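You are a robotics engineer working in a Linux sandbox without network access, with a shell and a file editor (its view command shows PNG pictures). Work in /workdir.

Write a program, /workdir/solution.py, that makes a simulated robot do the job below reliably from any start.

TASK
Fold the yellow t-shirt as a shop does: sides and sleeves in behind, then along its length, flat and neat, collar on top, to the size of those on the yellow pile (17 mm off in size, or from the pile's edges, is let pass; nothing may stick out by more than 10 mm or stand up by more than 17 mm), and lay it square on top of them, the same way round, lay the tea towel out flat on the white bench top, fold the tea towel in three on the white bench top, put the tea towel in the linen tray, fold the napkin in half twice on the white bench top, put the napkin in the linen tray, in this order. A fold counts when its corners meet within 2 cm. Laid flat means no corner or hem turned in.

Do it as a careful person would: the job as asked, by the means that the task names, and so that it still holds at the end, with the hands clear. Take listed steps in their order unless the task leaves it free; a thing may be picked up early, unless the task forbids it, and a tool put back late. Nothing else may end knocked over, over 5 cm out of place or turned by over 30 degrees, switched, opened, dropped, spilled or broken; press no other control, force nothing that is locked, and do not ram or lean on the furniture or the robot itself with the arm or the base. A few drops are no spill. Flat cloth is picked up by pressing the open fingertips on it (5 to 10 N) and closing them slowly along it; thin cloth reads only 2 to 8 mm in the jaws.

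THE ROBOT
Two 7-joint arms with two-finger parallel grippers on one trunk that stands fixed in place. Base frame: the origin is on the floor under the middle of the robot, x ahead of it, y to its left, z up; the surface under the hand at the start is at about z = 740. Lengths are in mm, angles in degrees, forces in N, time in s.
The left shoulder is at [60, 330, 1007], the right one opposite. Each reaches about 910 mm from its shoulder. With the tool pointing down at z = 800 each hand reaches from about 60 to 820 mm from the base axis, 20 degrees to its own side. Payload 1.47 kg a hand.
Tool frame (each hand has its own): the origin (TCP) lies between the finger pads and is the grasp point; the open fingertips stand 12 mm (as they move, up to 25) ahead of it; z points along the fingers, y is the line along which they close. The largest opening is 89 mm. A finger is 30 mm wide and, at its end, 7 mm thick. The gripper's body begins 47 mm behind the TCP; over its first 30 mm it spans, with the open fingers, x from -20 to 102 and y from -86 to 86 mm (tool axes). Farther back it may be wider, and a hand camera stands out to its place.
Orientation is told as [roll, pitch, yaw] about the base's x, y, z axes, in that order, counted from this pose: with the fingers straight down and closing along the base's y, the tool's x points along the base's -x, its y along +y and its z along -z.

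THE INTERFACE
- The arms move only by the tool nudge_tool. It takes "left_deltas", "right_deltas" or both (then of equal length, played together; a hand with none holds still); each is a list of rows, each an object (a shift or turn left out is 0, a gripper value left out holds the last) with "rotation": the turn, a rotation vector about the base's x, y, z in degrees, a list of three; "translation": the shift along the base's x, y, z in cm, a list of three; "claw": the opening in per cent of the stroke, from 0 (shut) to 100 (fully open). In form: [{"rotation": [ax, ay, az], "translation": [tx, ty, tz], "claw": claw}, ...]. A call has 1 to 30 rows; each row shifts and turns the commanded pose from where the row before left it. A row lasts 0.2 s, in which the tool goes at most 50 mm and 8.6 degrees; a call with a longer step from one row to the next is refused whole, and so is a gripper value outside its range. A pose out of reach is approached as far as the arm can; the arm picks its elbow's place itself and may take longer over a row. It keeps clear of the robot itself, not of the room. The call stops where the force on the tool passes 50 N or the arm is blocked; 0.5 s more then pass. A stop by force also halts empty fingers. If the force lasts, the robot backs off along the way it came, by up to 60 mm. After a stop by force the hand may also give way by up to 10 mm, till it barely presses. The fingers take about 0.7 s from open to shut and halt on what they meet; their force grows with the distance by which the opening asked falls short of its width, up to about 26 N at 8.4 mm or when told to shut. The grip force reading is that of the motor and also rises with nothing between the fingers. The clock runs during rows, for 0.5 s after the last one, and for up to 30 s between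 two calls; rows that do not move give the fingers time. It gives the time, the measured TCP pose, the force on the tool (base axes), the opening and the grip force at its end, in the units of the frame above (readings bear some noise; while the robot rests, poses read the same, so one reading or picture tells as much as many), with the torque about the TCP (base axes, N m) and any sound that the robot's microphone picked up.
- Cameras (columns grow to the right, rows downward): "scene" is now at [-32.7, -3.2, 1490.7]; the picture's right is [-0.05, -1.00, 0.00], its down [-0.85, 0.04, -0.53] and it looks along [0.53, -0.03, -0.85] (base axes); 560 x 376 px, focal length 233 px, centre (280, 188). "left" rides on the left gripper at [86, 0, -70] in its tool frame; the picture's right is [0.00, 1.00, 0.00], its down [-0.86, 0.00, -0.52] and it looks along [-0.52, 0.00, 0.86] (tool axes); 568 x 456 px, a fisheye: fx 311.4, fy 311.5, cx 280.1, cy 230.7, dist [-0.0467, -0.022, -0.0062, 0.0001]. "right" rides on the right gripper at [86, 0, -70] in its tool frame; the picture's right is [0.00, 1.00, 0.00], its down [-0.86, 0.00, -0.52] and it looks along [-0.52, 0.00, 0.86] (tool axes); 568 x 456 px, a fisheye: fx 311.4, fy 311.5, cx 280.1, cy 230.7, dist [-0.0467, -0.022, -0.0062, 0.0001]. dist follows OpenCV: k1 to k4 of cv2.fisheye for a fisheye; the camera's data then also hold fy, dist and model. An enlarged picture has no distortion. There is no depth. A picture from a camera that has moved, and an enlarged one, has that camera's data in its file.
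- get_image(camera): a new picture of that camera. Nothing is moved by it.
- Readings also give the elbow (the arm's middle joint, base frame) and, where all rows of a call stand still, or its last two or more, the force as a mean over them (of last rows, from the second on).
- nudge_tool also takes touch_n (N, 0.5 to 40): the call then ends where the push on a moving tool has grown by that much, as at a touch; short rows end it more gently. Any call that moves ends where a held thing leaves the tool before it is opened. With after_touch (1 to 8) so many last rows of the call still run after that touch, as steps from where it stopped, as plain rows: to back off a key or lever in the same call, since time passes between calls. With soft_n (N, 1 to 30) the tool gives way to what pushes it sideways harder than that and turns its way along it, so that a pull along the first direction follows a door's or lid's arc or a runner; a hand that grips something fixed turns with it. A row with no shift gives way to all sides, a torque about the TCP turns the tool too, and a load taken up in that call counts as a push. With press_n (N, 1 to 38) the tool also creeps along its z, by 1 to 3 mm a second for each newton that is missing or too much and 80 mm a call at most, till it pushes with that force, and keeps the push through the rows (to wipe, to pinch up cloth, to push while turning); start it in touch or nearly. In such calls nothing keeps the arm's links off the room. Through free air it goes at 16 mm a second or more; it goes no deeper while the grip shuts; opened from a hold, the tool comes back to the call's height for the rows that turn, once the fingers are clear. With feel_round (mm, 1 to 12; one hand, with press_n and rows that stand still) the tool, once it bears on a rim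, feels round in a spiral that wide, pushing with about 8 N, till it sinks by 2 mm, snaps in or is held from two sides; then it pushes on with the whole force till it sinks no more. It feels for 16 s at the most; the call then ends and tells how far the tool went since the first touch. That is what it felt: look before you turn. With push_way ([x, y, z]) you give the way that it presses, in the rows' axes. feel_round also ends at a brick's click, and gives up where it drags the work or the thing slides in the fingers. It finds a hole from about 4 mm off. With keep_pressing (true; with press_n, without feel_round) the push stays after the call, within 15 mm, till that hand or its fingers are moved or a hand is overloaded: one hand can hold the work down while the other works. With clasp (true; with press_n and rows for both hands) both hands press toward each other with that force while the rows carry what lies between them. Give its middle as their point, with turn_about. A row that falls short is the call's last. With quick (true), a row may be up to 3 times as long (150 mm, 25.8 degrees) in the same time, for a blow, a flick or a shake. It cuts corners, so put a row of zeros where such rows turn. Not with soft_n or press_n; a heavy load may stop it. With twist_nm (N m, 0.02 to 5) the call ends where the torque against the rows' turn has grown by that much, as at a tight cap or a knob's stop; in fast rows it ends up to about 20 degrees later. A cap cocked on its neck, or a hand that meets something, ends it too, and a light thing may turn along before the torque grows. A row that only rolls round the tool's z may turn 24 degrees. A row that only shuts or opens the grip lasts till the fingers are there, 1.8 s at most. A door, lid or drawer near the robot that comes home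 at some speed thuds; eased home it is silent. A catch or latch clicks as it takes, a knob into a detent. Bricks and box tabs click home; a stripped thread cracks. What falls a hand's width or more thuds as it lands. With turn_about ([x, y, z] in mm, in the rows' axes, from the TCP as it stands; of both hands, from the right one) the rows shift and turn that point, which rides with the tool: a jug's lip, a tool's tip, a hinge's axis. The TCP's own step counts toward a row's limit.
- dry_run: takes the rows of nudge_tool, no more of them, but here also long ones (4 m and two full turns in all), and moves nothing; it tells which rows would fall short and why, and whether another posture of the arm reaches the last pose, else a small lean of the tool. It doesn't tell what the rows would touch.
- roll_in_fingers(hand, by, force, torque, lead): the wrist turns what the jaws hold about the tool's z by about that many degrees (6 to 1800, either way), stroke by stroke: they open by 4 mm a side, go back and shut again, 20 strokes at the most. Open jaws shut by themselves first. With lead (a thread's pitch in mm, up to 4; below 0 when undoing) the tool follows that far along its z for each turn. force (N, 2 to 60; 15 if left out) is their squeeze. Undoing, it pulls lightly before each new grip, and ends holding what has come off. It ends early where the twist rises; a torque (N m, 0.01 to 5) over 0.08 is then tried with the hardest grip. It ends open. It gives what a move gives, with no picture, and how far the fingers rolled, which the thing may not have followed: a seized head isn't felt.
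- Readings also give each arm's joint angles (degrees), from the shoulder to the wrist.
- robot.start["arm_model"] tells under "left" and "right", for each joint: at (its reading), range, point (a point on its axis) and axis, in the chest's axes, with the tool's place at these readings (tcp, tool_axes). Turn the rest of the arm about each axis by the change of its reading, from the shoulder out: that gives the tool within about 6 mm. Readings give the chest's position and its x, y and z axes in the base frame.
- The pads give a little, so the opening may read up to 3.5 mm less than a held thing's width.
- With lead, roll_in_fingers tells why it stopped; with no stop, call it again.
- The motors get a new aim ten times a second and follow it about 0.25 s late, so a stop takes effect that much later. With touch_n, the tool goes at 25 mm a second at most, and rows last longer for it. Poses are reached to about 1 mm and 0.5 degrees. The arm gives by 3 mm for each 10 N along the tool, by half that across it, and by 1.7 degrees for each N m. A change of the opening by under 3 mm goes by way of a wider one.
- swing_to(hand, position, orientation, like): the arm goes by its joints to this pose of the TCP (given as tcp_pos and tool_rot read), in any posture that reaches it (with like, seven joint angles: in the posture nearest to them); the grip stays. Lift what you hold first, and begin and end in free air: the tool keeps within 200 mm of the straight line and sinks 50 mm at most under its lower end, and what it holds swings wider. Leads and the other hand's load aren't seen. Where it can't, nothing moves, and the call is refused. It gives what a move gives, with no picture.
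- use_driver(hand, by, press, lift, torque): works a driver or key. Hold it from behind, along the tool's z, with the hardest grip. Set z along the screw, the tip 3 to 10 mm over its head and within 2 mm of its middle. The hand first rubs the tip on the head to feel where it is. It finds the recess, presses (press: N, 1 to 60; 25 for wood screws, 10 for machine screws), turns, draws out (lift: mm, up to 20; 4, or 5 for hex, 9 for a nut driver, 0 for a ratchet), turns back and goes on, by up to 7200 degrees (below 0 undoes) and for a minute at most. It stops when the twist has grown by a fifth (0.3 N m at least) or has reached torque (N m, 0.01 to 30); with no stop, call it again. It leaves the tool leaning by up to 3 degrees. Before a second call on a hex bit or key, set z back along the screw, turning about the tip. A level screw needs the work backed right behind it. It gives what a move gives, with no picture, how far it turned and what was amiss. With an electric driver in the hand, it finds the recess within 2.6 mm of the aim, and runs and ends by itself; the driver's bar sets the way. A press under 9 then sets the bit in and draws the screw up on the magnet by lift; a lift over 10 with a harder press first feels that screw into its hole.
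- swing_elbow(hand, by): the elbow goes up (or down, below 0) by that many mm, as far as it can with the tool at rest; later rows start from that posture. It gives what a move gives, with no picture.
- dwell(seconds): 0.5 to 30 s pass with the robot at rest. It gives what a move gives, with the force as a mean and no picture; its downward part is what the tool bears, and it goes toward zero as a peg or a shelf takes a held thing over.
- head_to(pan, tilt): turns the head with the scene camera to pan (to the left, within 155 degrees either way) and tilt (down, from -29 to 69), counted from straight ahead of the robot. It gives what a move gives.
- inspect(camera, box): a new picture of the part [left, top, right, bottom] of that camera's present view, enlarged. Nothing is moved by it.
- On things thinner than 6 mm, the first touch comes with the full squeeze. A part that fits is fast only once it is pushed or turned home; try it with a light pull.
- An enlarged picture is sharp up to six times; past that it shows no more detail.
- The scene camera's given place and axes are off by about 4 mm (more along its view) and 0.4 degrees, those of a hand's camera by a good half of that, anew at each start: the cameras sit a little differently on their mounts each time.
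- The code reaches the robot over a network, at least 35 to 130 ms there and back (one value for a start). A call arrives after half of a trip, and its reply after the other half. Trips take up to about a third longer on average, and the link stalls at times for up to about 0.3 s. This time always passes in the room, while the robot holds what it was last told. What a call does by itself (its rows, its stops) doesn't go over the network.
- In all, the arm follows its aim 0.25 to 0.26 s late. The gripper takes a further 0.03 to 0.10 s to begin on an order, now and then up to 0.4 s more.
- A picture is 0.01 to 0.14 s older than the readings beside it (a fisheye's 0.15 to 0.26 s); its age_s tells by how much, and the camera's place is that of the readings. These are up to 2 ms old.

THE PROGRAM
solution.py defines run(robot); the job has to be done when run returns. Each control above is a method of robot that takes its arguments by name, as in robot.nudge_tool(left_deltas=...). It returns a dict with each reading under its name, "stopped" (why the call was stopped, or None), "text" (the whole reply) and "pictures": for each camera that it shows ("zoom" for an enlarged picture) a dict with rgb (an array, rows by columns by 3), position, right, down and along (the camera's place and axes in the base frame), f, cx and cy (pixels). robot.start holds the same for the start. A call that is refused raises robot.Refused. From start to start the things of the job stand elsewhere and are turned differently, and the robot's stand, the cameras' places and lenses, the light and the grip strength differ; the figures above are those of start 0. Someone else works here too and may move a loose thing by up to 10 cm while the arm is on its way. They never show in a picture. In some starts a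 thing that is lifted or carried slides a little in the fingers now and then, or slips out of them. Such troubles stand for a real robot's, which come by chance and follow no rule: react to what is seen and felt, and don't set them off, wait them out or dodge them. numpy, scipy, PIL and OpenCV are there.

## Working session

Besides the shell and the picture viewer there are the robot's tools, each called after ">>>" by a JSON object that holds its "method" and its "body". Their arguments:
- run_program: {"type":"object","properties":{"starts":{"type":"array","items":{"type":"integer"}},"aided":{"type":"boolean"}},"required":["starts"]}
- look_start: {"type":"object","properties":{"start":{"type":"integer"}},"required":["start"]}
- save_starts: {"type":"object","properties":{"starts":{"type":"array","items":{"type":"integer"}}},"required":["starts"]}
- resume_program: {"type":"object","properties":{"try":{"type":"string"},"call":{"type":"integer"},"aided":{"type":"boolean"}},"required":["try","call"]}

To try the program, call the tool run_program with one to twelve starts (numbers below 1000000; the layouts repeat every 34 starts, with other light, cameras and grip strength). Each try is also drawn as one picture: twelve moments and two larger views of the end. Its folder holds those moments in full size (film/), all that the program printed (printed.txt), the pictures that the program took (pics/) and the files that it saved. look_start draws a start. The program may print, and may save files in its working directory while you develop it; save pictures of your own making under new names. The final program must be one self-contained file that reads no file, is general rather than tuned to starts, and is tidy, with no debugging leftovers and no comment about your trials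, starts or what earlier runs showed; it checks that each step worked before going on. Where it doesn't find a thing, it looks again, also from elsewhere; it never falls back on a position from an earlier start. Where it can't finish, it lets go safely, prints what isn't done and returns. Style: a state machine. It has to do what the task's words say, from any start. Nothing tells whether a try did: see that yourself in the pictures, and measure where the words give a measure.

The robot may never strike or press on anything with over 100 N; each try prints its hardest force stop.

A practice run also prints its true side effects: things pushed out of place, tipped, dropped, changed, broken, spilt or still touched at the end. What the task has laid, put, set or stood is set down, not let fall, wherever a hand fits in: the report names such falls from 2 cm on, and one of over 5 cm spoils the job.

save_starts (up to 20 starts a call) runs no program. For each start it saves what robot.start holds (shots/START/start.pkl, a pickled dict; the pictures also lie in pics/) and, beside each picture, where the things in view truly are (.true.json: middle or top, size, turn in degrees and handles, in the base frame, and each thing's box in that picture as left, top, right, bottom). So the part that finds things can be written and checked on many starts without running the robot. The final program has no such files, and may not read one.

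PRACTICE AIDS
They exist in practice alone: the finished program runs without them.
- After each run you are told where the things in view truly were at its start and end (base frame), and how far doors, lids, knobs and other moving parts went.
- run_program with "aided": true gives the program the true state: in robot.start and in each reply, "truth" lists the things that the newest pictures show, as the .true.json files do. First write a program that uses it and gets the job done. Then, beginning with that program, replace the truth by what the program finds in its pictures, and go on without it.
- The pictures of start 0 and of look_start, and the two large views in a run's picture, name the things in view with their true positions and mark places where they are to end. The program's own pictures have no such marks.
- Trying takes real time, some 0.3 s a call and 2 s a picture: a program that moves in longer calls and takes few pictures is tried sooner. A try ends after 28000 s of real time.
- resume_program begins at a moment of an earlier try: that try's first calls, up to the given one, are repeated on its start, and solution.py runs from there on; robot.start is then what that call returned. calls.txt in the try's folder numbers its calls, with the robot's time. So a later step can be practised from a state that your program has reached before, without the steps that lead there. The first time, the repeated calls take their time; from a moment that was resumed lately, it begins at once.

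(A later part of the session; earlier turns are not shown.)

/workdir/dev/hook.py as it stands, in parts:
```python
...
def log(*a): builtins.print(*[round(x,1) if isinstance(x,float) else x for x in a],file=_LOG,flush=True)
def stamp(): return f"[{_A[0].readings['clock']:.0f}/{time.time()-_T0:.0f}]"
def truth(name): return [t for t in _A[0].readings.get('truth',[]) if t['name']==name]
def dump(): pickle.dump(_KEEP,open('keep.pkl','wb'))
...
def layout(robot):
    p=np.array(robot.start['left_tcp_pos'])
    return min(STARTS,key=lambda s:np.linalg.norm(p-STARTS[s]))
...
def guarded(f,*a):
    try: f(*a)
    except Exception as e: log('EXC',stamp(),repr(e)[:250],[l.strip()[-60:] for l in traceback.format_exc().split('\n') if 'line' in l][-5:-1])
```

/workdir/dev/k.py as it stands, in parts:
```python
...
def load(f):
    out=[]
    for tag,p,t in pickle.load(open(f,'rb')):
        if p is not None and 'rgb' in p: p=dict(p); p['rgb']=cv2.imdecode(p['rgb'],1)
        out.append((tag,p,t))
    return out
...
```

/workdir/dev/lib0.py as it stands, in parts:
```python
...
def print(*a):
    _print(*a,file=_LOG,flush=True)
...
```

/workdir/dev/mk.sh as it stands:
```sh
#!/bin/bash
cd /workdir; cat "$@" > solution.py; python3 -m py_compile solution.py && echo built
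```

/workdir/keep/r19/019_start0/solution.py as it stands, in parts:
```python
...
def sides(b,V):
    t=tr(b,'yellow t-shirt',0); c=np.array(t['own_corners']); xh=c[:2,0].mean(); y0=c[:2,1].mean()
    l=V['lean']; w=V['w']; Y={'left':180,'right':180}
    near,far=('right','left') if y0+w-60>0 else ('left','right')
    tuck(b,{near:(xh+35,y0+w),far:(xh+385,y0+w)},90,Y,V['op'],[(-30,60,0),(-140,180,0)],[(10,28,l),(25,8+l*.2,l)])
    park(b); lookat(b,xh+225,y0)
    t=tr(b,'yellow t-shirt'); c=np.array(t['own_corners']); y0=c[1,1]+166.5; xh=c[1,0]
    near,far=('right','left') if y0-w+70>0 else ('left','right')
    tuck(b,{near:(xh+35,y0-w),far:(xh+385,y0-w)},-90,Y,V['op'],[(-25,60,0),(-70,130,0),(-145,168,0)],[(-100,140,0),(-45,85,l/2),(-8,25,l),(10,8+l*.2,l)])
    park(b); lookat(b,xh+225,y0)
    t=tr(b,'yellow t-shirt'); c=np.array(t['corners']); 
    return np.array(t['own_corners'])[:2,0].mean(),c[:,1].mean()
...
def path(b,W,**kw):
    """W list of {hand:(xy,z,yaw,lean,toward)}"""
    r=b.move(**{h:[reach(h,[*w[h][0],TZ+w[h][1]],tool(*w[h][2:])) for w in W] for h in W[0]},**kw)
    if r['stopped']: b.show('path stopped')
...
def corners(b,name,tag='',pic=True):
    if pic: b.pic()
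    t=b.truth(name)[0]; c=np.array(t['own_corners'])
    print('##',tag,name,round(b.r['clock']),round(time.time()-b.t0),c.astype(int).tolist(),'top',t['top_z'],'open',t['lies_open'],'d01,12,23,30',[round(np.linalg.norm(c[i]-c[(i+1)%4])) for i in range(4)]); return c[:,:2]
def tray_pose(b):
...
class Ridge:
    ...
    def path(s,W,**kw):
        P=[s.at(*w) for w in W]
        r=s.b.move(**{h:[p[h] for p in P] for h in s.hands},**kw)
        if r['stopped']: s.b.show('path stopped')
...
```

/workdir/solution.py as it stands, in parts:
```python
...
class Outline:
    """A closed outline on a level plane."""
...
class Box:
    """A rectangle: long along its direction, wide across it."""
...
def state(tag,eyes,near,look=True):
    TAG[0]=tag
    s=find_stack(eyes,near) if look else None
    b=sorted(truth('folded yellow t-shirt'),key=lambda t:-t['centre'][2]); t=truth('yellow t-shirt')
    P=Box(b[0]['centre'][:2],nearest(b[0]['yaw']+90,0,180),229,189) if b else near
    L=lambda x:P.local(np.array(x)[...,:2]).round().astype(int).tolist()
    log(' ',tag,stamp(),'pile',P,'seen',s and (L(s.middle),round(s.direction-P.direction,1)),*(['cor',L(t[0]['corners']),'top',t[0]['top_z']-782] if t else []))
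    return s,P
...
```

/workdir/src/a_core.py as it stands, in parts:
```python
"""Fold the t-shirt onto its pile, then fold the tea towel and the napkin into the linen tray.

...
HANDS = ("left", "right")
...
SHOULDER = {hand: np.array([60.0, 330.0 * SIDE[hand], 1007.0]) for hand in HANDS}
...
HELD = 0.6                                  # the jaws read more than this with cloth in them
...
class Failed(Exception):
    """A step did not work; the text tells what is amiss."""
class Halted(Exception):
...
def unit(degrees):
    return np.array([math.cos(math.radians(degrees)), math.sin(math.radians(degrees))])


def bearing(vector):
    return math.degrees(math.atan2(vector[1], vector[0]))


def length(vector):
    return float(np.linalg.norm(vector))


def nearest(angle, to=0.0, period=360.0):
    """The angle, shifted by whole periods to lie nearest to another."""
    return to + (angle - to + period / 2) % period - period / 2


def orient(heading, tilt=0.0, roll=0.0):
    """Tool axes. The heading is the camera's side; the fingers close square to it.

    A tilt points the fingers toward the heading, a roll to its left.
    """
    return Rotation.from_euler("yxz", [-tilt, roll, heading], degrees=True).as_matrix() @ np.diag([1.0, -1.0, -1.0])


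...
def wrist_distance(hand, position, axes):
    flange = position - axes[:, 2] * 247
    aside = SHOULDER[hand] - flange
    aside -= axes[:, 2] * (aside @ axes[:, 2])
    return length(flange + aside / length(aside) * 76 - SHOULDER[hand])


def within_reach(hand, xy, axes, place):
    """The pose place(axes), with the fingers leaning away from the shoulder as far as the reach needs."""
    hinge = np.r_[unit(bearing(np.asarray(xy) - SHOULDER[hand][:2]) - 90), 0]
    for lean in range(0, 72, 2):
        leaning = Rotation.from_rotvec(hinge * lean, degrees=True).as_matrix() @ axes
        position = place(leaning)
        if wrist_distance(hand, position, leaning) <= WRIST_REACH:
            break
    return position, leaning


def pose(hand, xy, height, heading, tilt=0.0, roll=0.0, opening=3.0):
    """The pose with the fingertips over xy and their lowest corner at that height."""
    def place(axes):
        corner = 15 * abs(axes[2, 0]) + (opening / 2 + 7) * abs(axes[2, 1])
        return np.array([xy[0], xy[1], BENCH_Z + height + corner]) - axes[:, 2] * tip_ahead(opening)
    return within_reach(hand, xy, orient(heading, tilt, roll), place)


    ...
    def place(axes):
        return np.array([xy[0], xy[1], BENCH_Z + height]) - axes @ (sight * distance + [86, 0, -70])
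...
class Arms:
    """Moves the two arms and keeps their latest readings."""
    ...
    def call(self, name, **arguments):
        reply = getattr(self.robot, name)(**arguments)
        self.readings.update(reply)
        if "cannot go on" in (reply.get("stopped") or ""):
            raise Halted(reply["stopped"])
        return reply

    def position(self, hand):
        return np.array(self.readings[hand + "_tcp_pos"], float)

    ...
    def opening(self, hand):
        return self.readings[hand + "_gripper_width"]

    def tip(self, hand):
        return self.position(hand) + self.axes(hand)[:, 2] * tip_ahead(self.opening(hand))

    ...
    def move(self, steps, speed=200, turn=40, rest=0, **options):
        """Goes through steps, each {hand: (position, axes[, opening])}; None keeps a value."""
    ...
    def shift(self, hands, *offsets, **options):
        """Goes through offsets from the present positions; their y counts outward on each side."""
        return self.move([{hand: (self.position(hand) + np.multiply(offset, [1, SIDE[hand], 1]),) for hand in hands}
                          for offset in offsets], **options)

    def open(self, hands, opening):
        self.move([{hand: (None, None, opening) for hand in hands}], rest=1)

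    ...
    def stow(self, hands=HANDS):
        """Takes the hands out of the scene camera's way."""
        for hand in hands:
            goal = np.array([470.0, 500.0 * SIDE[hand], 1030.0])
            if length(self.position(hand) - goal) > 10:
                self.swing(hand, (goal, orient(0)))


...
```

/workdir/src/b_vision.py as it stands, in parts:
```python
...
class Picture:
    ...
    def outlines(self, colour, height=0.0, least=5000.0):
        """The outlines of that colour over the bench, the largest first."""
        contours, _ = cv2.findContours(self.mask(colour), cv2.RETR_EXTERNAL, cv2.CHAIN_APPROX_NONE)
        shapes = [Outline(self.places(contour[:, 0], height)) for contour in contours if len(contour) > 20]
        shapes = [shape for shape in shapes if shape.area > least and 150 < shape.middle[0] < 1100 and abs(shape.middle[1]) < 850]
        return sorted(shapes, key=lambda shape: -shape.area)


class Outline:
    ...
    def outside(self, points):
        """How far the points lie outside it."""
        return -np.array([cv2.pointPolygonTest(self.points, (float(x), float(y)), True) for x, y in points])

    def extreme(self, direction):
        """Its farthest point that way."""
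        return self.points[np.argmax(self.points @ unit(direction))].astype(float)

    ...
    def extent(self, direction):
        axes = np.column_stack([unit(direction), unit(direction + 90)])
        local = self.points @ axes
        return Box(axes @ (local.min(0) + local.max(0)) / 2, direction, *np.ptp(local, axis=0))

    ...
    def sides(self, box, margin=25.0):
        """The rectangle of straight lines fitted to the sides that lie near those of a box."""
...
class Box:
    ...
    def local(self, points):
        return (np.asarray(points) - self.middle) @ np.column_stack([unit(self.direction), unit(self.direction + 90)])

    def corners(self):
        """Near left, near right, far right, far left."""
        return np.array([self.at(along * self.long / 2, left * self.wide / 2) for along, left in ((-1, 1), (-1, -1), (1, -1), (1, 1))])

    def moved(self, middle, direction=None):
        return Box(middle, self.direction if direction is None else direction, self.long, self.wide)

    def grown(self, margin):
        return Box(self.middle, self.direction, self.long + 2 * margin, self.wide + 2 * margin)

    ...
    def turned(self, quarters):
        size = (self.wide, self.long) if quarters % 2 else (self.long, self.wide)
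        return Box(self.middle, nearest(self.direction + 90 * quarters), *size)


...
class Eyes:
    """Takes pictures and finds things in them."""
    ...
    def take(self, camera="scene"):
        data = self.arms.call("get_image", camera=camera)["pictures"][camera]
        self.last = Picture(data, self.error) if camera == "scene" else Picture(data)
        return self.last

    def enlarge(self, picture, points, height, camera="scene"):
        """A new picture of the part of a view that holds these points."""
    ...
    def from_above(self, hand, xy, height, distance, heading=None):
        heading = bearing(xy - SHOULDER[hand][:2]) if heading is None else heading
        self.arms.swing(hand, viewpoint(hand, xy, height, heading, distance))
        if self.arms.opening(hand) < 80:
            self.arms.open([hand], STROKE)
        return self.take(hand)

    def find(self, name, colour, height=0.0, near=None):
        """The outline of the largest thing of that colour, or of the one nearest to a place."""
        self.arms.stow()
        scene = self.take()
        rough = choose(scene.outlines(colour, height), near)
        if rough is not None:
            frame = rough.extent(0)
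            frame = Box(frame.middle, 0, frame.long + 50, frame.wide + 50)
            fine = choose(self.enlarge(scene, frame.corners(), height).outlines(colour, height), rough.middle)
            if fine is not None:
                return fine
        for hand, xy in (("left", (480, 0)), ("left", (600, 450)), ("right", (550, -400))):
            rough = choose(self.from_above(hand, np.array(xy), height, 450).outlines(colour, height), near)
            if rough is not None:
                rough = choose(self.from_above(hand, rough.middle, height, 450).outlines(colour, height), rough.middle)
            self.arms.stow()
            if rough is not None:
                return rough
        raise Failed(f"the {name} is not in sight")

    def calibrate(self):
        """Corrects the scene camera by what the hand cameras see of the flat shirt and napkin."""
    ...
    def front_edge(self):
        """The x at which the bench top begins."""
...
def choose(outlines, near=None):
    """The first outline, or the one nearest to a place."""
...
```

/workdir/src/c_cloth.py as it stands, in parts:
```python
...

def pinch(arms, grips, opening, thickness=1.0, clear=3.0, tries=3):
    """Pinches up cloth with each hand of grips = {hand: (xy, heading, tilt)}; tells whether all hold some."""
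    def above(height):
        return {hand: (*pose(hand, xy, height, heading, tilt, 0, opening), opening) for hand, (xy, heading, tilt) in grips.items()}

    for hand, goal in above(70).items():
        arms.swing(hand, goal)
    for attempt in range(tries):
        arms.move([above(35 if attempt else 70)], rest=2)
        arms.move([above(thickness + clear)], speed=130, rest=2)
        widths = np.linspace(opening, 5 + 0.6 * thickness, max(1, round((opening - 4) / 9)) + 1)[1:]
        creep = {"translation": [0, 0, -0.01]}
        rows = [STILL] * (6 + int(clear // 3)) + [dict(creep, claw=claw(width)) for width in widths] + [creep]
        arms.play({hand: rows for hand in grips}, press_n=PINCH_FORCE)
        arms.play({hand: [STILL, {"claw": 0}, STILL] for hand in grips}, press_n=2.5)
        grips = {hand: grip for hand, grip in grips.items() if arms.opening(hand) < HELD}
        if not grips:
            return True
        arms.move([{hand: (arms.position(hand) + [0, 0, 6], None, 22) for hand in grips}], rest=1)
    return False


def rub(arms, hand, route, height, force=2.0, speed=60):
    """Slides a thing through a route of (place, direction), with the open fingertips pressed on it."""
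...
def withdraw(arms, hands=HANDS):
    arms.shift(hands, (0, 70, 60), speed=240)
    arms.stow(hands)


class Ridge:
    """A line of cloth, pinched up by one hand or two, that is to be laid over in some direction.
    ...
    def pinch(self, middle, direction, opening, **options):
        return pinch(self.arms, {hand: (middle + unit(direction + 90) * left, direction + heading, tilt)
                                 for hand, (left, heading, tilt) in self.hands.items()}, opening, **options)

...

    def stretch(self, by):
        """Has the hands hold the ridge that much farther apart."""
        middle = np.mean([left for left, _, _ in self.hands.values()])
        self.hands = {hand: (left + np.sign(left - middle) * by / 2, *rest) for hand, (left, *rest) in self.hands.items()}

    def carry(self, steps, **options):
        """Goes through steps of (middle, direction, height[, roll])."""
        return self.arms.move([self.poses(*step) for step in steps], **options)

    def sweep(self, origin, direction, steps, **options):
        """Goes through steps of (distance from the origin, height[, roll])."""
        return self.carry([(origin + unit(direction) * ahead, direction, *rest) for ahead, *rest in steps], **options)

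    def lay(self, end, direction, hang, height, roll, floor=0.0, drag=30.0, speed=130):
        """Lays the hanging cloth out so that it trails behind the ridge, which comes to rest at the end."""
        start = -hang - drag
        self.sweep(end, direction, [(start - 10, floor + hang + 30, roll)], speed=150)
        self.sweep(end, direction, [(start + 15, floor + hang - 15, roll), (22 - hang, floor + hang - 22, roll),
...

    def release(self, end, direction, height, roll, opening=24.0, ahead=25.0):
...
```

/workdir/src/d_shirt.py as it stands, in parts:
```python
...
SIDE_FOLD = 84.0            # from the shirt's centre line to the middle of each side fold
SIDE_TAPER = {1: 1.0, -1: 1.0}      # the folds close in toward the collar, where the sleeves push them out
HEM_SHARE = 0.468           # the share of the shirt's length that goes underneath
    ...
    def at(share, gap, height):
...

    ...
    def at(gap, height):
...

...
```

```bash
cd /workdir && cat > dev/t6.py <<'E'
import pickle
exec(open('/workdir/src/a_core.py').read()+open('/workdir/src/b_vision.py').read())
T=pickle.load(open('/workdir/dev/truth34.pkl','rb'))
for L in range(34):
    t=T[L].get('tray')
    if not t: continue
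    c=np.array(t['top'][:2]); out=bearing(c-SHOULDER['left'][:2]); d=nearest(t['yaw'],out,180)
    r=[]
    for xy,h,hd,ro in ((c+unit(d)*120,12,d-90,0),(c-unit(d)*185,310,d-90,0)):
        p,ax=pose('left',xy,h,hd); r.append((round(math.degrees(math.acos(-ax[2,2]))),round(wrist_distance('left',p,ax))))
    print(L,c.astype(int).tolist(),'dist',round(length(c-SHOULDER['left'][:2])),'out',round(out),'axis-out',round(d-out),r,end=' | ' if L%2==0 else '\n')
E
python3 dev/t6.py
```

```text
Traceback (most recent call last):
  File "/workdir/dev/t6.py", line 10, in <module>
    p,ax=pose('left',xy,h,hd); r.append((round(math.degrees(math.acos(-ax[2,2]))),round(wrist_distance('left',p,ax))))
                                                            ~~~~~~~~~^^^^^^^^^^
ValueError: math domain error
```

```bash
cd /workdir && sed -i 's/math.acos(-ax\[2,2\])/math.acos(min(1,-ax[2,2]))/' dev/t6.py && python3 dev/t6.py
```

```text
0 [602, 702] dist 657 out 34 axis-out 51 [(8, 626), (0, 576)] | 1 [652, 369] dist 593 out 4 axis-out -8 [(2, 627), (0, 460)]
2 [704, 574] dist 689 out 21 axis-out 62 [(12, 621), (2, 623)] | 3 [746, 478] dist 702 out 12 axis-out 72 [(10, 626), (10, 623)]
4 [683, 450] dist 634 out 11 axis-out -85 [(0, 580), (6, 622)] | 5 [640, 499] dist 604 out 16 axis-out 80 [(0, 561), (0, 611)]
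6 [765, 442] dist 714 out 9 axis-out 52 [(22, 622), (0, 626)] | 7 [726, 598] dist 718 out 22 axis-out 62 [(18, 625), (8, 619)]
8 [697, 553] dist 675 out 19 axis-out 85 [(0, 621), (12, 627)] | 9 [742, 691] dist 772 out 28 axis-out 73 [(28, 621), (24, 620)]
10 [679, 525] dist 649 out 17 axis-out -38 [(10, 625), (0, 542)] | 11 [565, 643] dist 594 out 32 axis-out -40 [(0, 615), (0, 502)]
12 [727, 635] dist 733 out 25 axis-out -30 [(36, 623), (0, 594)] | 13 [708, 449] dist 659 out 10 axis-out 83 [(0, 609), (8, 627)]
14 [725, 579] dist 710 out 21 axis-out -59 [(18, 623), (4, 622)] | 15 [649, 594] dist 645 out 24 axis-out -22 [(12, 627), (0, 512)]
16 [702, 487] dist 661 out 14 axis-out -10 [(18, 623), (0, 512)] | 17 [673, 612] dist 675 out 25 axis-out 19 [(20, 625), (0, 531)]
18 [827, 401] dist 770 out 5 axis-out 83 [(22, 623), (30, 619)] | 19 [731, 451] dist 682 out 10 axis-out -27 [(20, 626), (0, 548)]
20 [659, 493] dist 621 out 15 axis-out 82 [(0, 573), (2, 621)] | 21 [775, 510] dist 737 out 14 axis-out 70 [(20, 623), (16, 619)]
22 [706, 478] dist 663 out 13 axis-out 67 [(4, 623), (0, 624)] | 23 [743, 610] dist 738 out 22 axis-out 72 [(18, 628), (16, 625)]
24 [723, 585] dist 710 out 21 axis-out -42 [(24, 624), (0, 600)] | 25 [719, 584] dist 706 out 21 axis-out -17 [(30, 622), (0, 554)]
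26 [775, 597] dist 763 out 20 axis-out 11 [(70, 640), (0, 596)] | 27 [727, 438] dist 676 out 9 axis-out 15 [(22, 621), (0, 527)]
28 [731, 579] dist 716 out 20 axis-out -52 [(22, 623), (2, 620)] | 29 [774, 616] dist 769 out 22 axis-out 83 [(22, 621), (30, 620)]
30 [731, 457] dist 683 out 11 axis-out -87 [(0, 624), (16, 620)] | 31 [713, 528] dist 682 out 17 axis-out 64 [(10, 621), (2, 623)]
32 [766, 603] dist 757 out 21 axis-out -66 [(26, 626), (16, 625)] | 33 [698, 517] dist 665 out 16 axis-out -30 [(16, 623), (0, 539)]
```

```bash
cd /workdir && python3 - <<'E'
s=open('src/a_core.py').read()
s=s.replace("for lean in range(0, 72, 2):","for lean in range(0, 58, 2):")
open('src/a_core.py','w').write(s)
s=open('src/b_vision.py').read()
old=s[s.index('    def find(self'):s.index('        for hand, xy in (("left", (480, 0))')]
new='''    def scan(self, colour, height=0.0, near=None):
        """The scene camera's outline of the largest thing of that colour, or of the one nearest to a place."""
        scene = self.take()
        rough = choose(scene.outlines(colour, height), near)
        if rough is None:
            return None
        return choose(self.enlarge(scene, rough.extent(0).grown(25).corners(), height).outlines(colour, height), rough.middle)

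    def find(self, name, colour, height=0.0, near=None):
        """As scan, but with the hands out of the way, and with their cameras if need be."""
        self.arms.stow()
        outline = self.scan(colour, height, near)
        if outline is not None:
            return outline
'''
s=s.replace(old,new)
open('src/b_vision.py','w').write(s)
s=open('src/c_cloth.py').read()
s=s.replace('''    def stretch(self, by):
        """Has the hands hold the ridge that much farther apart."""
        middle = np.mean([left for left, _, _ in self.hands.values()])
        self.hands = {hand: (left + np.sign(left - middle) * by / 2, *rest) for hand, (left, *rest) in self.hands.items()}
''','''    def tauten(self, middle, direction, height, most, force):
        """Draws the hands apart, each by that much at most, till the cloth pulls with that force."""
        self.hands = {hand: (left + np.sign(left) * most, *rest) for hand, (left, *rest) in self.hands.items()}
        self.carry([(middle, direction, height)], touch_n=force)
        self.hands = {hand: ((self.arms.tip(hand)[:2] - middle) @ unit(direction + 90) - np.sign(left) * 4, *rest)
                      for hand, (left, *rest) in self.hands.items()}
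''')
s=s.replace('''        arms.move([{hand: (arms.position(hand) + [0, 0, 6], None, 22) for hand in grips}], rest=1)
    return False''','''        arms.move([{hand: (arms.position(hand) + [0, 0, 6], None, 22) for hand in grips}], rest=1)
        if holding and help_up and attempt < tries - 1:
            arms.shift(holding, (0, 0, help_up), speed=100)
            help_up = 0
    return False''')
s=s.replace('''        grips = {hand: grip for hand, grip in grips.items() if arms.opening(hand) < HELD}
''','''        holding = [hand for hand in grips if arms.opening(hand) >= least]
        grips = {hand: grip for hand, grip in grips.items() if hand not in holding}
''')
s=s.replace('''clear=3.0, tries=3):
    """Pinches up cloth with each hand of grips = {hand: (xy, heading, tilt)}; tells whether all hold some."""''','''clear=3.0, tries=3, least=HELD, help_up=0.0):
    """Pinches up cloth with each hand of grips = {hand: (xy, heading, tilt)}; tells whether all hold enough.

    Where only one hand holds, it rises by help_up, so that the other finds a wrinkle to take.
    """''')
open('src/c_cloth.py','w').write(s)
s=open('src/d_shirt.py').read()
s=s.replace("SIDE_TAPER = {1: 1.0, -1: 1.0}","SIDE_TAPER = {1: 2.7, -1: 1.8}")
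open('src/d_shirt.py','w').write(s)
E
cat > src/e_linen.py <<'E'
# ---------------------------------------------------------------- the tea towel

TOWEL_LONG, TOWEL_WIDE = 435.0, 290.0
CORNER_IN = 18.0
THIRD_AT = 285.0            # from the towel's near end to the ridge that is laid on that end
THIRD_INSET = 24.0
THIRD_OPENING = 60.0
THIRD_LIFT = 60.0
THIRD_ROLL = 30.0
THIRD_SPEED = 120.0
END_IN = 25.0
END_OPENING = 76.0
END_HELD = 6.0              # the jaws read more than this with all three layers in them
END_ROLL = 0.0
TRAY_RIM = 30.0


def pull_apart(arms, heap, lane):
    """Stretches the towel between two opposite corners and lays it down as a triangle.

    The right hand keeps its corner.
    """
    near, far = heap.extreme(-135) + unit(42) * CORNER_IN, heap.extreme(60) - unit(45) * 41
    if not (pinch(arms, {"right": (near, -45, 0)}, 56) and pinch(arms, {"left": (far, -45, 0)}, 60, clear=14)):
        return False
    arms.move([{"right": pose("right", near + [17, -62], 135, -45), "left": pose("left", far + [10, -48], 135, -45)}])
    ridge, middle = Ridge(arms, left=(195, 0, 0), right=(-195, 0, 0)), np.array([450.0, lane + 15])
    ridge.carry([(middle, 0, 315)])
    ridge.tauten(middle, 0, 315, 70, 2.0)
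    ridge.sweep(middle, 0, [(170, 285), (90, 195), (-60, 45), (-110, 5)], speed=150)
    held = ridge.held()
    arms.open(["left"], 45)
    arms.shift(["left"], (0, 0, 130))
    arms.stow(["left"])
    return held


def hang_and_lay(arms, triangle, start):
    """Takes the corner next to the held one, lets the towel hang from both and lays it out from the start on."""
    held, apex = arms.tip("right")[:2], triangle.extreme(-20)
    direction = bearing(apex - held) - 90
    spot = apex + unit(direction - 135) * CORNER_IN
    if not (0.7 < length(spot - held) / TOWEL_WIDE < 1.05 and pinch(arms, {"left": (spot, direction - 45, 0)}, 56)):
        return False
    half, middle = min(length(spot - held), TOWEL_WIDE - 40) / 2, (spot + held) / 2
    ridge = Ridge(arms, left=(half, -45, 0), right=(-half, 45, 0))
    ridge.carry([(middle, direction, 120), ((middle + start) / 2 + [40, 0], direction / 2, 330), (start, 0, TOWEL_LONG + 50)])
    ridge.tauten(start, 0, TOWEL_LONG + 50, 30, 1.5)
    held, end = ridge.held(), TOWEL_LONG + 45
    ridge.sweep(start, 0, [(70, TOWEL_LONG - 25), (110, TOWEL_LONG - 45), (end - 220, 230), (end - 70, 70), (end, 4)], speed=160)
    arms.open(HANDS, 14)
    arms.shift(HANDS, (15, 15, 1), (25, 30, 11), (15, 40, 110), speed=120)
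    return held


def flat_box(outline, long, wide):
    """The box of a cloth of that size that lies flat, or None."""
    box = outline.sides(outline.box())
    box = box if (box.long > box.wide) == (long > wide) or long == wide else box.turned(1)
    fits = abs(box.long - long) < 20 and abs(box.wide - wide) < 20
    return box if fits and outline.outside(box.corners()).max() < 20 else None


def fold_in_three(arms, box):
    """Pinches up the line at two thirds and lays it on the near end, so that the thirds lie in a Z."""
    toward, end = box.direction + 180, box.at(-box.long / 2)
    middle, grip = box.at(THIRD_AT - box.long / 2), box.wide / 2 - THIRD_INSET
    ridge = Ridge(arms, left=(-grip, -90, 0), right=(grip, 90, 0))
    held = ridge.pinch(middle, toward, THIRD_OPENING, help_up=25)
    if held:
        drawn = THIRD_OPENING / 2 - 4
        ridge.sweep(end, toward, [(20 - THIRD_AT, min(50, THIRD_LIFT)), (-150, THIRD_LIFT), (-80, THIRD_LIFT * 0.7, THIRD_ROLL / 2),
                                  (-drawn, 6, THIRD_ROLL)], speed=THIRD_SPEED)
        ridge.release(end - unit(toward) * drawn, toward, 5, THIRD_ROLL)
    else:
        ridge.sweep(middle, toward, [(0, 4)])
        ridge.release(middle, toward, 4, 0, ahead=0)
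    withdraw(arms)
    return held


def find_tray(eyes, height=TRAY_RIM):
    """The box of the tray's rim, directed along it and away from the left shoulder."""
    eyes.arms.stow()
    seen = [outline.middle for outline in eyes.take().outlines("wood", height) if outline.middle[1] > 200]
    for xy in seen[:2] + [np.array([700.0, 540.0])]:
        for _ in range(3):
            outline = choose(eyes.from_above("left", xy, height, 400).outlines("wood", height - 1), xy)
            if outline is None:
                break
            box = outline.box()
            box = box if box.long > box.wide else box.turned(1)
            if length(box.middle - xy) < 40 and 300 < box.long < 400 and 170 < box.wide < 250:
                return box.moved(box.middle, nearest(box.direction, bearing(box.middle - SHOULDER["left"][:2]), 180))
            xy = box.middle
    raise Failed("the linen tray is not in sight")


def carry_towel(arms, box, tray):
    """Takes the folded towel by its left end and lays it along the tray."""
    spot, hang = box.at(box.long / 2 - END_IN), box.long - END_IN
    ridge = Ridge(arms, left=(0, -90, 0))
    if not ridge.pinch(spot, box.direction, END_OPENING, thickness=3, clear=14, least=END_HELD):
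        ridge.release(spot, box.direction, 5, 0, ahead=0)
        return False
    end, landing = tray.at(box.long / 2 - END_IN - 10), tray.at(-box.long / 2 - 60)
    ridge.sweep(spot, box.direction, [(-20, 80), (-120, hang + 40)], speed=150)
    ridge.carry([((spot + landing) / 2 + [60, -30], (box.direction + tray.direction) / 2, hang + 70)], speed=170)
    ridge.lay(end, tray.direction, hang, 12, END_ROLL, floor=15)
    held = ridge.held()
    ridge.release(end, tray.direction, 11, END_ROLL, ahead=5)
    return held


# ---------------------------------------------------------------- the napkin

NAPKIN_SIZE = 270.0
HALF_INSET = 22.0
HALF_OPENING = 70.0
NAPKIN_ROLL = 48.0
SEED_AT, SEED_OPENING, SEED_LIFT = 25.0, 60.0, 35.0
QUARTER_AT = 75.0           # from the first crease to the hand on the second
QUARTER_OPENING = 72.0
CREASE_IN, CREASE_OPENING, CREASE_AT = 18.0, 60.0, 67.0


def fetch_napkin(arms, box, front):
    """Slides the napkin along the front of the bench to where both hands reach it."""
    places = [(front + 170, min(box.middle[1] + 40, -150)), (front + 170, -150), (front + 225, -10)]
    rub(arms, "right", [(box.middle, box.direction)] + [(np.array(xy), 0) for xy in places], 0)


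def lay_double(ridge, middle, direction, hang, travel):
    """Lifts a ridge till both halves hang, and lays them out on each other."""
    ridge.sweep(middle, direction, [(0, 50), (-40, hang + 25)], speed=130)
    end = middle + unit(direction) * travel
    ridge.lay(end, direction, hang, 4, NAPKIN_ROLL, drag=25)
    held = ridge.held()
    ridge.release(end, direction, 3, NAPKIN_ROLL)
    return held


def fold_in_half(arms, box):
    """Folds the napkin so that the crease lies on the left."""
    grip, direction = box.long / 2 - HALF_INSET, box.direction + 90
    ridge = Ridge(arms, left=(grip, -90, 0), right=(-grip, -90, 0))
    held = ridge.pinch(box.middle, direction, HALF_OPENING, help_up=35)
    if held:
        held = lay_double(ridge, box.middle, direction, (box.wide - HALF_OPENING) / 2 + 3, 95)
    else:
        ridge.sweep(box.middle, direction, [(0, 4)])
        ridge.release(box.middle, direction, 4, 0, ahead=0)
    withdraw(arms)
    return held


def fold_in_quarters(arms, box):
    """Folds the halved napkin across, so that the second crease lies toward the robot."""
    direction = box.direction + 180
    ridge = Ridge(arms, left=(0, -90, 0))
    hang = (box.long - QUARTER_OPENING) / 2 + 3
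    if SEED_LIFT:
        seed = box.at(0, box.wide / 2 - SEED_AT)
        if ridge.pinch(seed, direction, SEED_OPENING, thickness=2, clear=8):
            ridge.sweep(seed, direction, [(0, SEED_LIFT), (0, 3)], speed=90)
            hang -= 10
        ridge.release(seed, direction, 3, 0, opening=30, ahead=0)
    spot = box.at(0, box.wide / 2 - QUARTER_AT)
    held = ridge.pinch(spot, direction, QUARTER_OPENING, thickness=2, clear=8) and lay_double(ridge, spot, direction, hang, 80)
    withdraw(arms, ["left"])
    return held


def carry_napkin(arms, box, tray):
    """Takes the folded napkin by its second crease, which holds all layers, and lays it on the towel."""
    direction, hang, turn = box.direction + 180, box.long - CREASE_IN - 5, 0
    spot = box.at(CREASE_IN - box.long / 2, box.wide / 2 - CREASE_AT)
    if CREASE_AT < 30:
        direction, hang, turn = direction - 45, hang * 1.38, 45
    ridge = Ridge(arms, left=(0, 90, 0))
    if not ridge.pinch(spot, direction, CREASE_OPENING, thickness=3, clear=12):
        ridge.release(spot, direction, 5, 0, ahead=0)
        return False
    toward = nearest(tray.direction + turn, bearing(SHOULDER["left"][:2] - tray.middle) % 360, 90)
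    end = tray.middle + unit(toward) * (hang / 2 - 8)
    ridge.sweep(spot, direction, [(-15, 60), (-55, hang + 35)], speed=130)
    ridge.carry([((spot + end) / 2, (direction + toward) / 2, hang + 75)], speed=170)
    ridge.lay(end, toward, hang, 20, NAPKIN_ROLL, floor=16, drag=15, speed=100)
    held = ridge.held()
    ridge.release(end, toward, 19, NAPKIN_ROLL, ahead=15)
    return held
E
cat > dev/n1.py <<'E'
def away(arms):
    c=truth('yellow t-shirt')[0]['centre']
    pinch(arms,{'right':(np.array([c[0]+20,c[1]]),0,0)},40,thickness=3)
    arms.move([{'right':([c[0],c[1],1100],)},{'right':([760,-560,1080],orient(0,40))},{'right':([840,-660,850],)}],speed=240); arms.open(['right'],60)
    arms.move([{'right':([640,-480,1000],orient(0))}],speed=240)
def cor(name):
    t=truth(name)[0]; return np.array(t['own_corners'])[:,:2],int(t['top_z']-740),t.get('lies_open')
def D(c,i,j): return round(length(c[i]-c[j]))
def spread(c): return max(D(c,i,j) for i in range(4) for j in range(4))
def I(x): return np.round(x).astype(int).tolist()
def towel(arms,eyes,front,lane,tray):
    TAG[0]='heap'; o=eyes.find('tea towel','blue',5)
    if not pull_apart(arms,o,lane): return log(' pull failed')
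    TAG[0]='tri'; o=eyes.scan('blue',2); log(' apex err',I(o.extreme(-20)-cor('tea towel')[0][2]))
    if not hang_and_lay(arms,o,np.array([front+50,lane])): return log(' hang failed')
    TAG[0]='flat'; o=eyes.find('tea towel','blue',1); c,top,op=cor('tea towel'); b=o.sides(o.box())
    log(' flat',stamp(),b,I(o.outside(b.corners())),'sides',[D(c,i,(i+1)%4) for i in range(4)],'top',top,op)
    if not fold_in_three(arms,b): return log(' three failed')
    TAG[0]='three'; o=eyes.find('tea towel','blue',5); b=o.sides(o.box(90)); c,top,op=cor('tea towel')
    log(' three',stamp(),b,'DCBA',I(b.local(c)),'top',top)
    TAG[0]='carry'; ok=carry_towel(arms,b,tray)
    TAG[0]='tray1'; eyes.from_above('left',tray.middle,15,330); c,top,op=cor('tea towel'); log(' tray',stamp(),ok,'DCBA',I(tray.local(c)),'top',top)
def napkin(arms,eyes,front,tray):
    TAG[0]='nap'; o=eyes.find('napkin','pink'); fetch_napkin(arms,o.box(),front)
    TAG[0]='slid'; o=eyes.find('napkin','pink'); b=o.sides(o.box()); log(' slid',stamp(),b)
    if not fold_in_half(arms,b): return log(' half failed')
    TAG[0]='half'; o=eyes.find('napkin','pink',2); b=o.sides(o.box()); c,top,op=cor('napkin'); log(' half',stamp(),b,I(b.local(c)),'top',top)
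    if not fold_in_quarters(arms,b): return log(' quarter failed')
    TAG[0]='quart'; o=eyes.find('napkin','pink',4); b=o.sides(o.box()); c,top,op=cor('napkin'); log(' quart',stamp(),b,'SPREAD',spread(c),I(b.local(c)),'top',top)
    ok=carry_napkin(arms,b,tray)
    TAG[0]='tray2'; eyes.from_above('left',tray.middle,15,330); c,top,op=cor('napkin'); log(' tray',stamp(),ok,'SPREAD',spread(c),I(tray.local(c)),'top',top)
def clear(arms):
    arms.open(HANDS,45)
    for h in HANDS:
        if arms.position(h)[2]<900: arms.shift([h],(0,30,120))
def job(arms):
    eyes=Eyes(arms); arms.stow(); arms.call('head_to',pan=0,tilt=58); TAG[0]='cal'; eyes.calibrate(); front=eyes.front_edge()
    TAG[0]='nap'; nap=eyes.find('napkin','pink'); lane=max(25,nap.extreme(90)[1]+265,60); eyes.take(); away(arms)
    TAG[0]='tray'; tray=find_tray(eyes); t=truth('tray')[0]; log(' tray',tray,'err',I(tray.middle-t['top'][:2]),round(nearest(tray.direction-t['yaw'],0,180),1))
    lane=min(lane,tray.corners()[:,1].min()-215)
    guarded(towel,arms,eyes,front,lane,tray); clear(arms); guarded(napkin,arms,eyes,front,tray)
def run(robot):
    L=layout(robot)
    V={0:dict(),2:dict(THIRD_LIFT=35,END_OPENING=84,END_IN=32,SEED_AT=75,SEED_LIFT=55,CREASE_IN=26,CREASE_OPENING=76),3:dict(THIRD_LIFT=105,THIRD_INSET=16,SEED_LIFT=0,QUARTER_AT=35,CREASE_AT=20,CREASE_IN=20),
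       5:dict(THIRD_INSET=40,END_OPENING=68,END_IN=28,SEED_AT=15,SEED_LIFT=50,CREASE_IN=12,CREASE_OPENING=50),8:dict(THIRD_LIFT=35,THIRD_INSET=16,END_IN=42,END_OPENING=89,QUARTER_AT=60,CREASE_AT=45),
       10:dict(THIRD_ROLL=50,END_ROLL=20,SEED_AT=40,SEED_OPENING=48,QUARTER_OPENING=56,CREASE_IN=26,CREASE_OPENING=76),11:dict(THIRD_SPEED=60,END_IN=18,SEED_LIFT=0,QUARTER_AT=55,QUARTER_OPENING=84,CREASE_AT=20,CREASE_IN=20,CREASE_OPENING=72),
       12:dict(THIRD_LIFT=35,THIRD_INSET=40,THIRD_OPENING=50,SEED_AT=70,SEED_LIFT=90,SEED_OPENING=56,QUARTER_AT=70,CREASE_IN=34,CREASE_OPENING=76),15:dict(THIRD_INSET=16,THIRD_OPENING=70,END_OPENING=84,SEED_LIFT=60,QUARTER_AT=85,CREASE_AT=80),
       17:dict(THIRD_LIFT=22,THIRD_ROLL=15,END_IN=30,SEED_AT=12,SEED_LIFT=25,QUARTER_AT=67,CREASE_IN=8,CREASE_OPENING=44),26:dict(THIRD_LIFT=80,THIRD_INSET=50,SEED_LIFT=0,QUARTER_AT=18,CREASE_AT=15,CREASE_IN=15),
       29:dict(THIRD_LIFT=45,THIRD_SPEED=200,END_IN=20,END_OPENING=64,SEED_OPENING=76,QUARTER_OPENING=60,CREASE_IN=22,CREASE_OPENING=60)}[L]
    globals().update(V); log('L',L,' '.join(f"{k.lower().replace('opening','op')}={v}" for k,v in V.items()))
    guarded(job,Arms(robot)); dump()
E
cat > dev/b.sh <<'E'
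#!/bin/bash
cd /workdir; dev/mk.sh src/a_core.py src/b_vision.py src/c_cloth.py src/d_shirt.py src/e_linen.py "$@" && python3 -m pyflakes solution.py 2>/dev/null | grep -i undefined; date
E
chmod +x dev/b.sh; dev/b.sh dev/hook.py dev/n1.py; python3 -c "import pyflakes" 
```

```text
built
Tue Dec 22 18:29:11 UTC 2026Traceback (most recent call last):
  File "<string>", line 1, in <module>
    import pyflakes
ModuleNotFoundError: No module named 'pyflakes'
```

```bash
cd /workdir && cat > dev/names.py <<'E'
import symtable,builtins,sys
src=open('/workdir/solution.py').read(); t=symtable.symtable(src,'s','exec')
top={s.get_name() for s in t.get_symbols() if s.is_assigned() or s.is_imported() or s.is_namespace()}|set(dir(builtins))
used=set()
def walk(t):
    for s in t.get_symbols():
        if s.is_referenced() and (s.is_global() or t.get_type()=='module'):
            used.add(s.get_name())
            if s.get_name() not in top: print('undefined',s.get_name(),'in',t.get_name())
    for c in t.get_children(): walk(c)
walk(t)
if len(sys.argv)>1: print('unused',sorted(top-used-set(dir(builtins))))
E
sed -i 's#python3 -m pyflakes solution.py 2>/dev/null | grep -i undefined#python3 dev/names.py#' dev/b.sh
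cat > dev/mock.py <<'E'
# kinematic stand-in for the robot: checks row limits, reach, J7 and the hands' distance
import numpy as np
from scipy.spatial.transform import Rotation as R
class Mock:
    class Refused(Exception): pass
    def __init__(s,G,width=7):
        s.G=G; s.width=width; s.clock=0; s.warned=set()
        s.p={h:np.array([470.,500*G['SIDE'][h],1030]) for h in G['HANDS']}; s.R={h:G['orient'](0) for h in s.p}; s.w={h:89. for h in s.p}; s.start=s.rd()
    def rd(s):
        r=dict(clock=s.clock,stopped=None,text='')
        for h in s.p: r[h+'_tcp_pos']=s.p[h].tolist(); r[h+'_tool_rot']=s.G['roll_pitch_yaw'](s.R[h]).tolist(); r[h+'_gripper_width']=s.w[h]; r[h+'_ft_force']=[0,0,0]
        return r
    def warn(s,*a):
        import inspect
        k=(a[0],[f.function for f in inspect.stack() if f.function not in('warn','chk','nudge_tool','swing_to','call','play','move','carry','sweep','shift','swing')][0])
        if k not in s.warned: s.warned.add(k); print('   !',k[1],*a)
    def chk(s):
        for h in s.p:
            d=s.G['wrist_distance'](h,s.p[h],s.R[h])
            if d>645: s.warn('reach',h,s.p[h].round(),round(d))
            wr=s.G['bearing'](s.p[h]-s.R[h][:,2]*150-s.G['SHOULDER'][h]); j=(s.G['SIDE'][h]*(s.G['roll_pitch_yaw'](s.R[h])[2]-wr))%360-180
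            if abs(j)>160: s.warn('j7',h,s.p[h].round(),round(j))
            if np.linalg.norm((s.p[h]-s.R[h][:,2]*200-s.G['SHOULDER'][h])[:2])<230: s.warn('near',h,s.p[h].round())
    def swing_to(s,hand,position,orientation,like=None):
        s.p[hand]=np.array(position); s.R[hand]=R.from_euler('xyz',orientation,degrees=True).as_matrix()@s.G['orient'](180); s.clock+=2.5; s.chk(); return s.rd()
    def nudge_tool(s,**k):
        rows={h:k[h+'_deltas'] for h in s.p if h+'_deltas' in k}; n={len(v) for v in rows.values()}; assert len(n)==1 and 1<=min(n)<=30
        for i in range(min(n)):
            for h,v in rows.items():
                t=np.array(v[i].get('translation',[0,0,0]))*10.; a=np.array(v[i].get('rotation',[0,0,0]),float)
                assert np.linalg.norm(t)<=50.01 and np.linalg.norm(a)<=8.6,(t,a)
                s.p[h]=s.p[h]+t; s.R[h]=R.from_rotvec(a,degrees=True).as_matrix()@s.R[h]
                if 'claw' in v[i]: s.w[h]=max(v[i]['claw']*.89,s.width if v[i]['claw']==0 else 0)
            s.clock+=.2; s.chk()
        s.clock+=.5; return s.rd()
    def head_to(s,**k): return s.rd()
    def dwell(s,**k): return s.rd()
E
cat > dev/t7.py <<'E'
import sys,pickle; sys.path.insert(0,'/workdir/dev')
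from mock import Mock
exec(''.join(open(f'/workdir/src/{n}.py').read() for n in('a_core','b_vision','c_cloth','d_shirt','e_linen')))
T=pickle.load(open('/workdir/dev/truth34.pkl','rb'))
for L in (0,1,4,9,18,26,29,31):
    m=Mock(globals()); a=Arms(m); print('L',L); t=T[L]['tray']; c=np.array(t['top'][:2]); front=T[L]['white bench top']['top'][0]-370
    tray=Box(c,nearest(t['yaw'],bearing(c-SHOULDER['left'][:2]),180),350,210); lane=60
    cs=np.array(T[L]['tea towel']['own_corners'])[:,:2]; cs[1]+=20
    pull_apart(a,Outline(cs),lane); h=a.tip('right')[:2]; hang_and_lay(a,Outline([h,h+[220,170],h+[0,480]]),np.array([front+50,lane])); a.stow()
    fold_in_three(a,Box((front+335,lane),0,435,290)); carry_towel(a,Box((front+215,lane),90,290,145),tray); a.stow(); k=m.clock
    fetch_napkin(a,Box(T[L]['napkin']['centre'][:2],10,270,270),front); a.stow(); fold_in_half(a,Box((front+225,-10),0,270,270)); fold_in_quarters(a,Box((front+225,30),0,270,135))
    carry_napkin(a,Box((front+195,30),0,135,135),tray); print('   time',round(k),round(m.clock-k))
E
python3 dev/t7.py; dev/b.sh dev/hook.py dev/n1.py
```

```text
L 0
   ! tauten near left [ 245.  215. 1250.]
   ! fold_in_three near left [326. 181. 772.]
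   ! release near left [326. 181. 776.]
   ! withdraw near left [300. 216. 894.]
   time 112 100
L 1
   ! tauten near left [ 245.  215. 1250.]
   ! fold_in_three near left [326. 181. 772.]
   ! release near left [326. 181. 776.]
   ! withdraw near left [300. 216. 894.]
   time 111 101
L 4
   ! lay j7 left [ 620.  567. 1083.] -164
   ! release j7 left [713. 344. 776.] -165
   time 112 101
L 9
   ! tauten near left [ 245.  215. 1250.]
   ! fold_in_three near left [326. 181. 772.]
   ! release near left [326. 181. 776.]
   ! withdraw near left [300. 216. 894.]
   time 112 101
L 18
   ! tauten near left [ 245.  215. 1250.]
   ! fold_in_three near left [326. 181. 772.]
   ! release near left [326. 181. 776.]
   ! withdraw near left [300. 216. 894.]
   time 111 100
L 26
   time 111 101
L 29
   ! tauten near left [ 245.  215. 1250.]
   ! fold_in_three near left [326. 181. 772.]
   ! release near left [326. 181. 776.]
   ! withdraw near left [300. 216. 894.]
   time 112 101
L 31
   ! hang_and_lay reach left [843. 242. 784.] 647
   time 110 100
built
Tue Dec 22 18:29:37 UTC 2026
```

```bash
cd /workdir && sed -i 's/bearing(box.middle - SHOULDER\["left"\]\[:2\]), 180))/bearing(box.middle - SHOULDER["left"][:2]) + 25, 180))/' src/e_linen.py && sed -i 's/np.array(\[front+50,lane\])/np.array([max(280,front+10),lane])/' dev/n1.py && sed -i "s/np.array(\[front+50,lane\])/np.array([max(280,front+10),lane])/; s/\[:2\]),180),350/[:2])+25,180),350/; s/front+335/max(280,front+10)+285/; s/front+215/max(280,front+10)+165/; s/(0,1,4,9,18,26,29,31)/(0,4,14,30,32,26,31)/" dev/t7.py && python3 dev/t7.py && dev/b.sh dev/hook.py dev/n1.py
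```

```text
L 0
   ! hang_and_lay reach left [784. 241. 781.] 645
   time 112 100
L 4
   ! hang_and_lay reach left [784. 241. 781.] 645
   time 110 101
L 14
   ! hang_and_lay reach left [784. 241. 781.] 645
   ! lay j7 left [ 570.  698. 1076.] -164
   time 112 102
L 30
   ! hang_and_lay reach left [784. 241. 781.] 645
   time 110 102
L 32
   ! hang_and_lay reach left [784. 241. 781.] 645
   time 112 101
L 26
   ! hang_and_lay reach left [784. 241. 781.] 645
   time 111 101
L 31
   time 111 100
built
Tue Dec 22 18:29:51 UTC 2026
```

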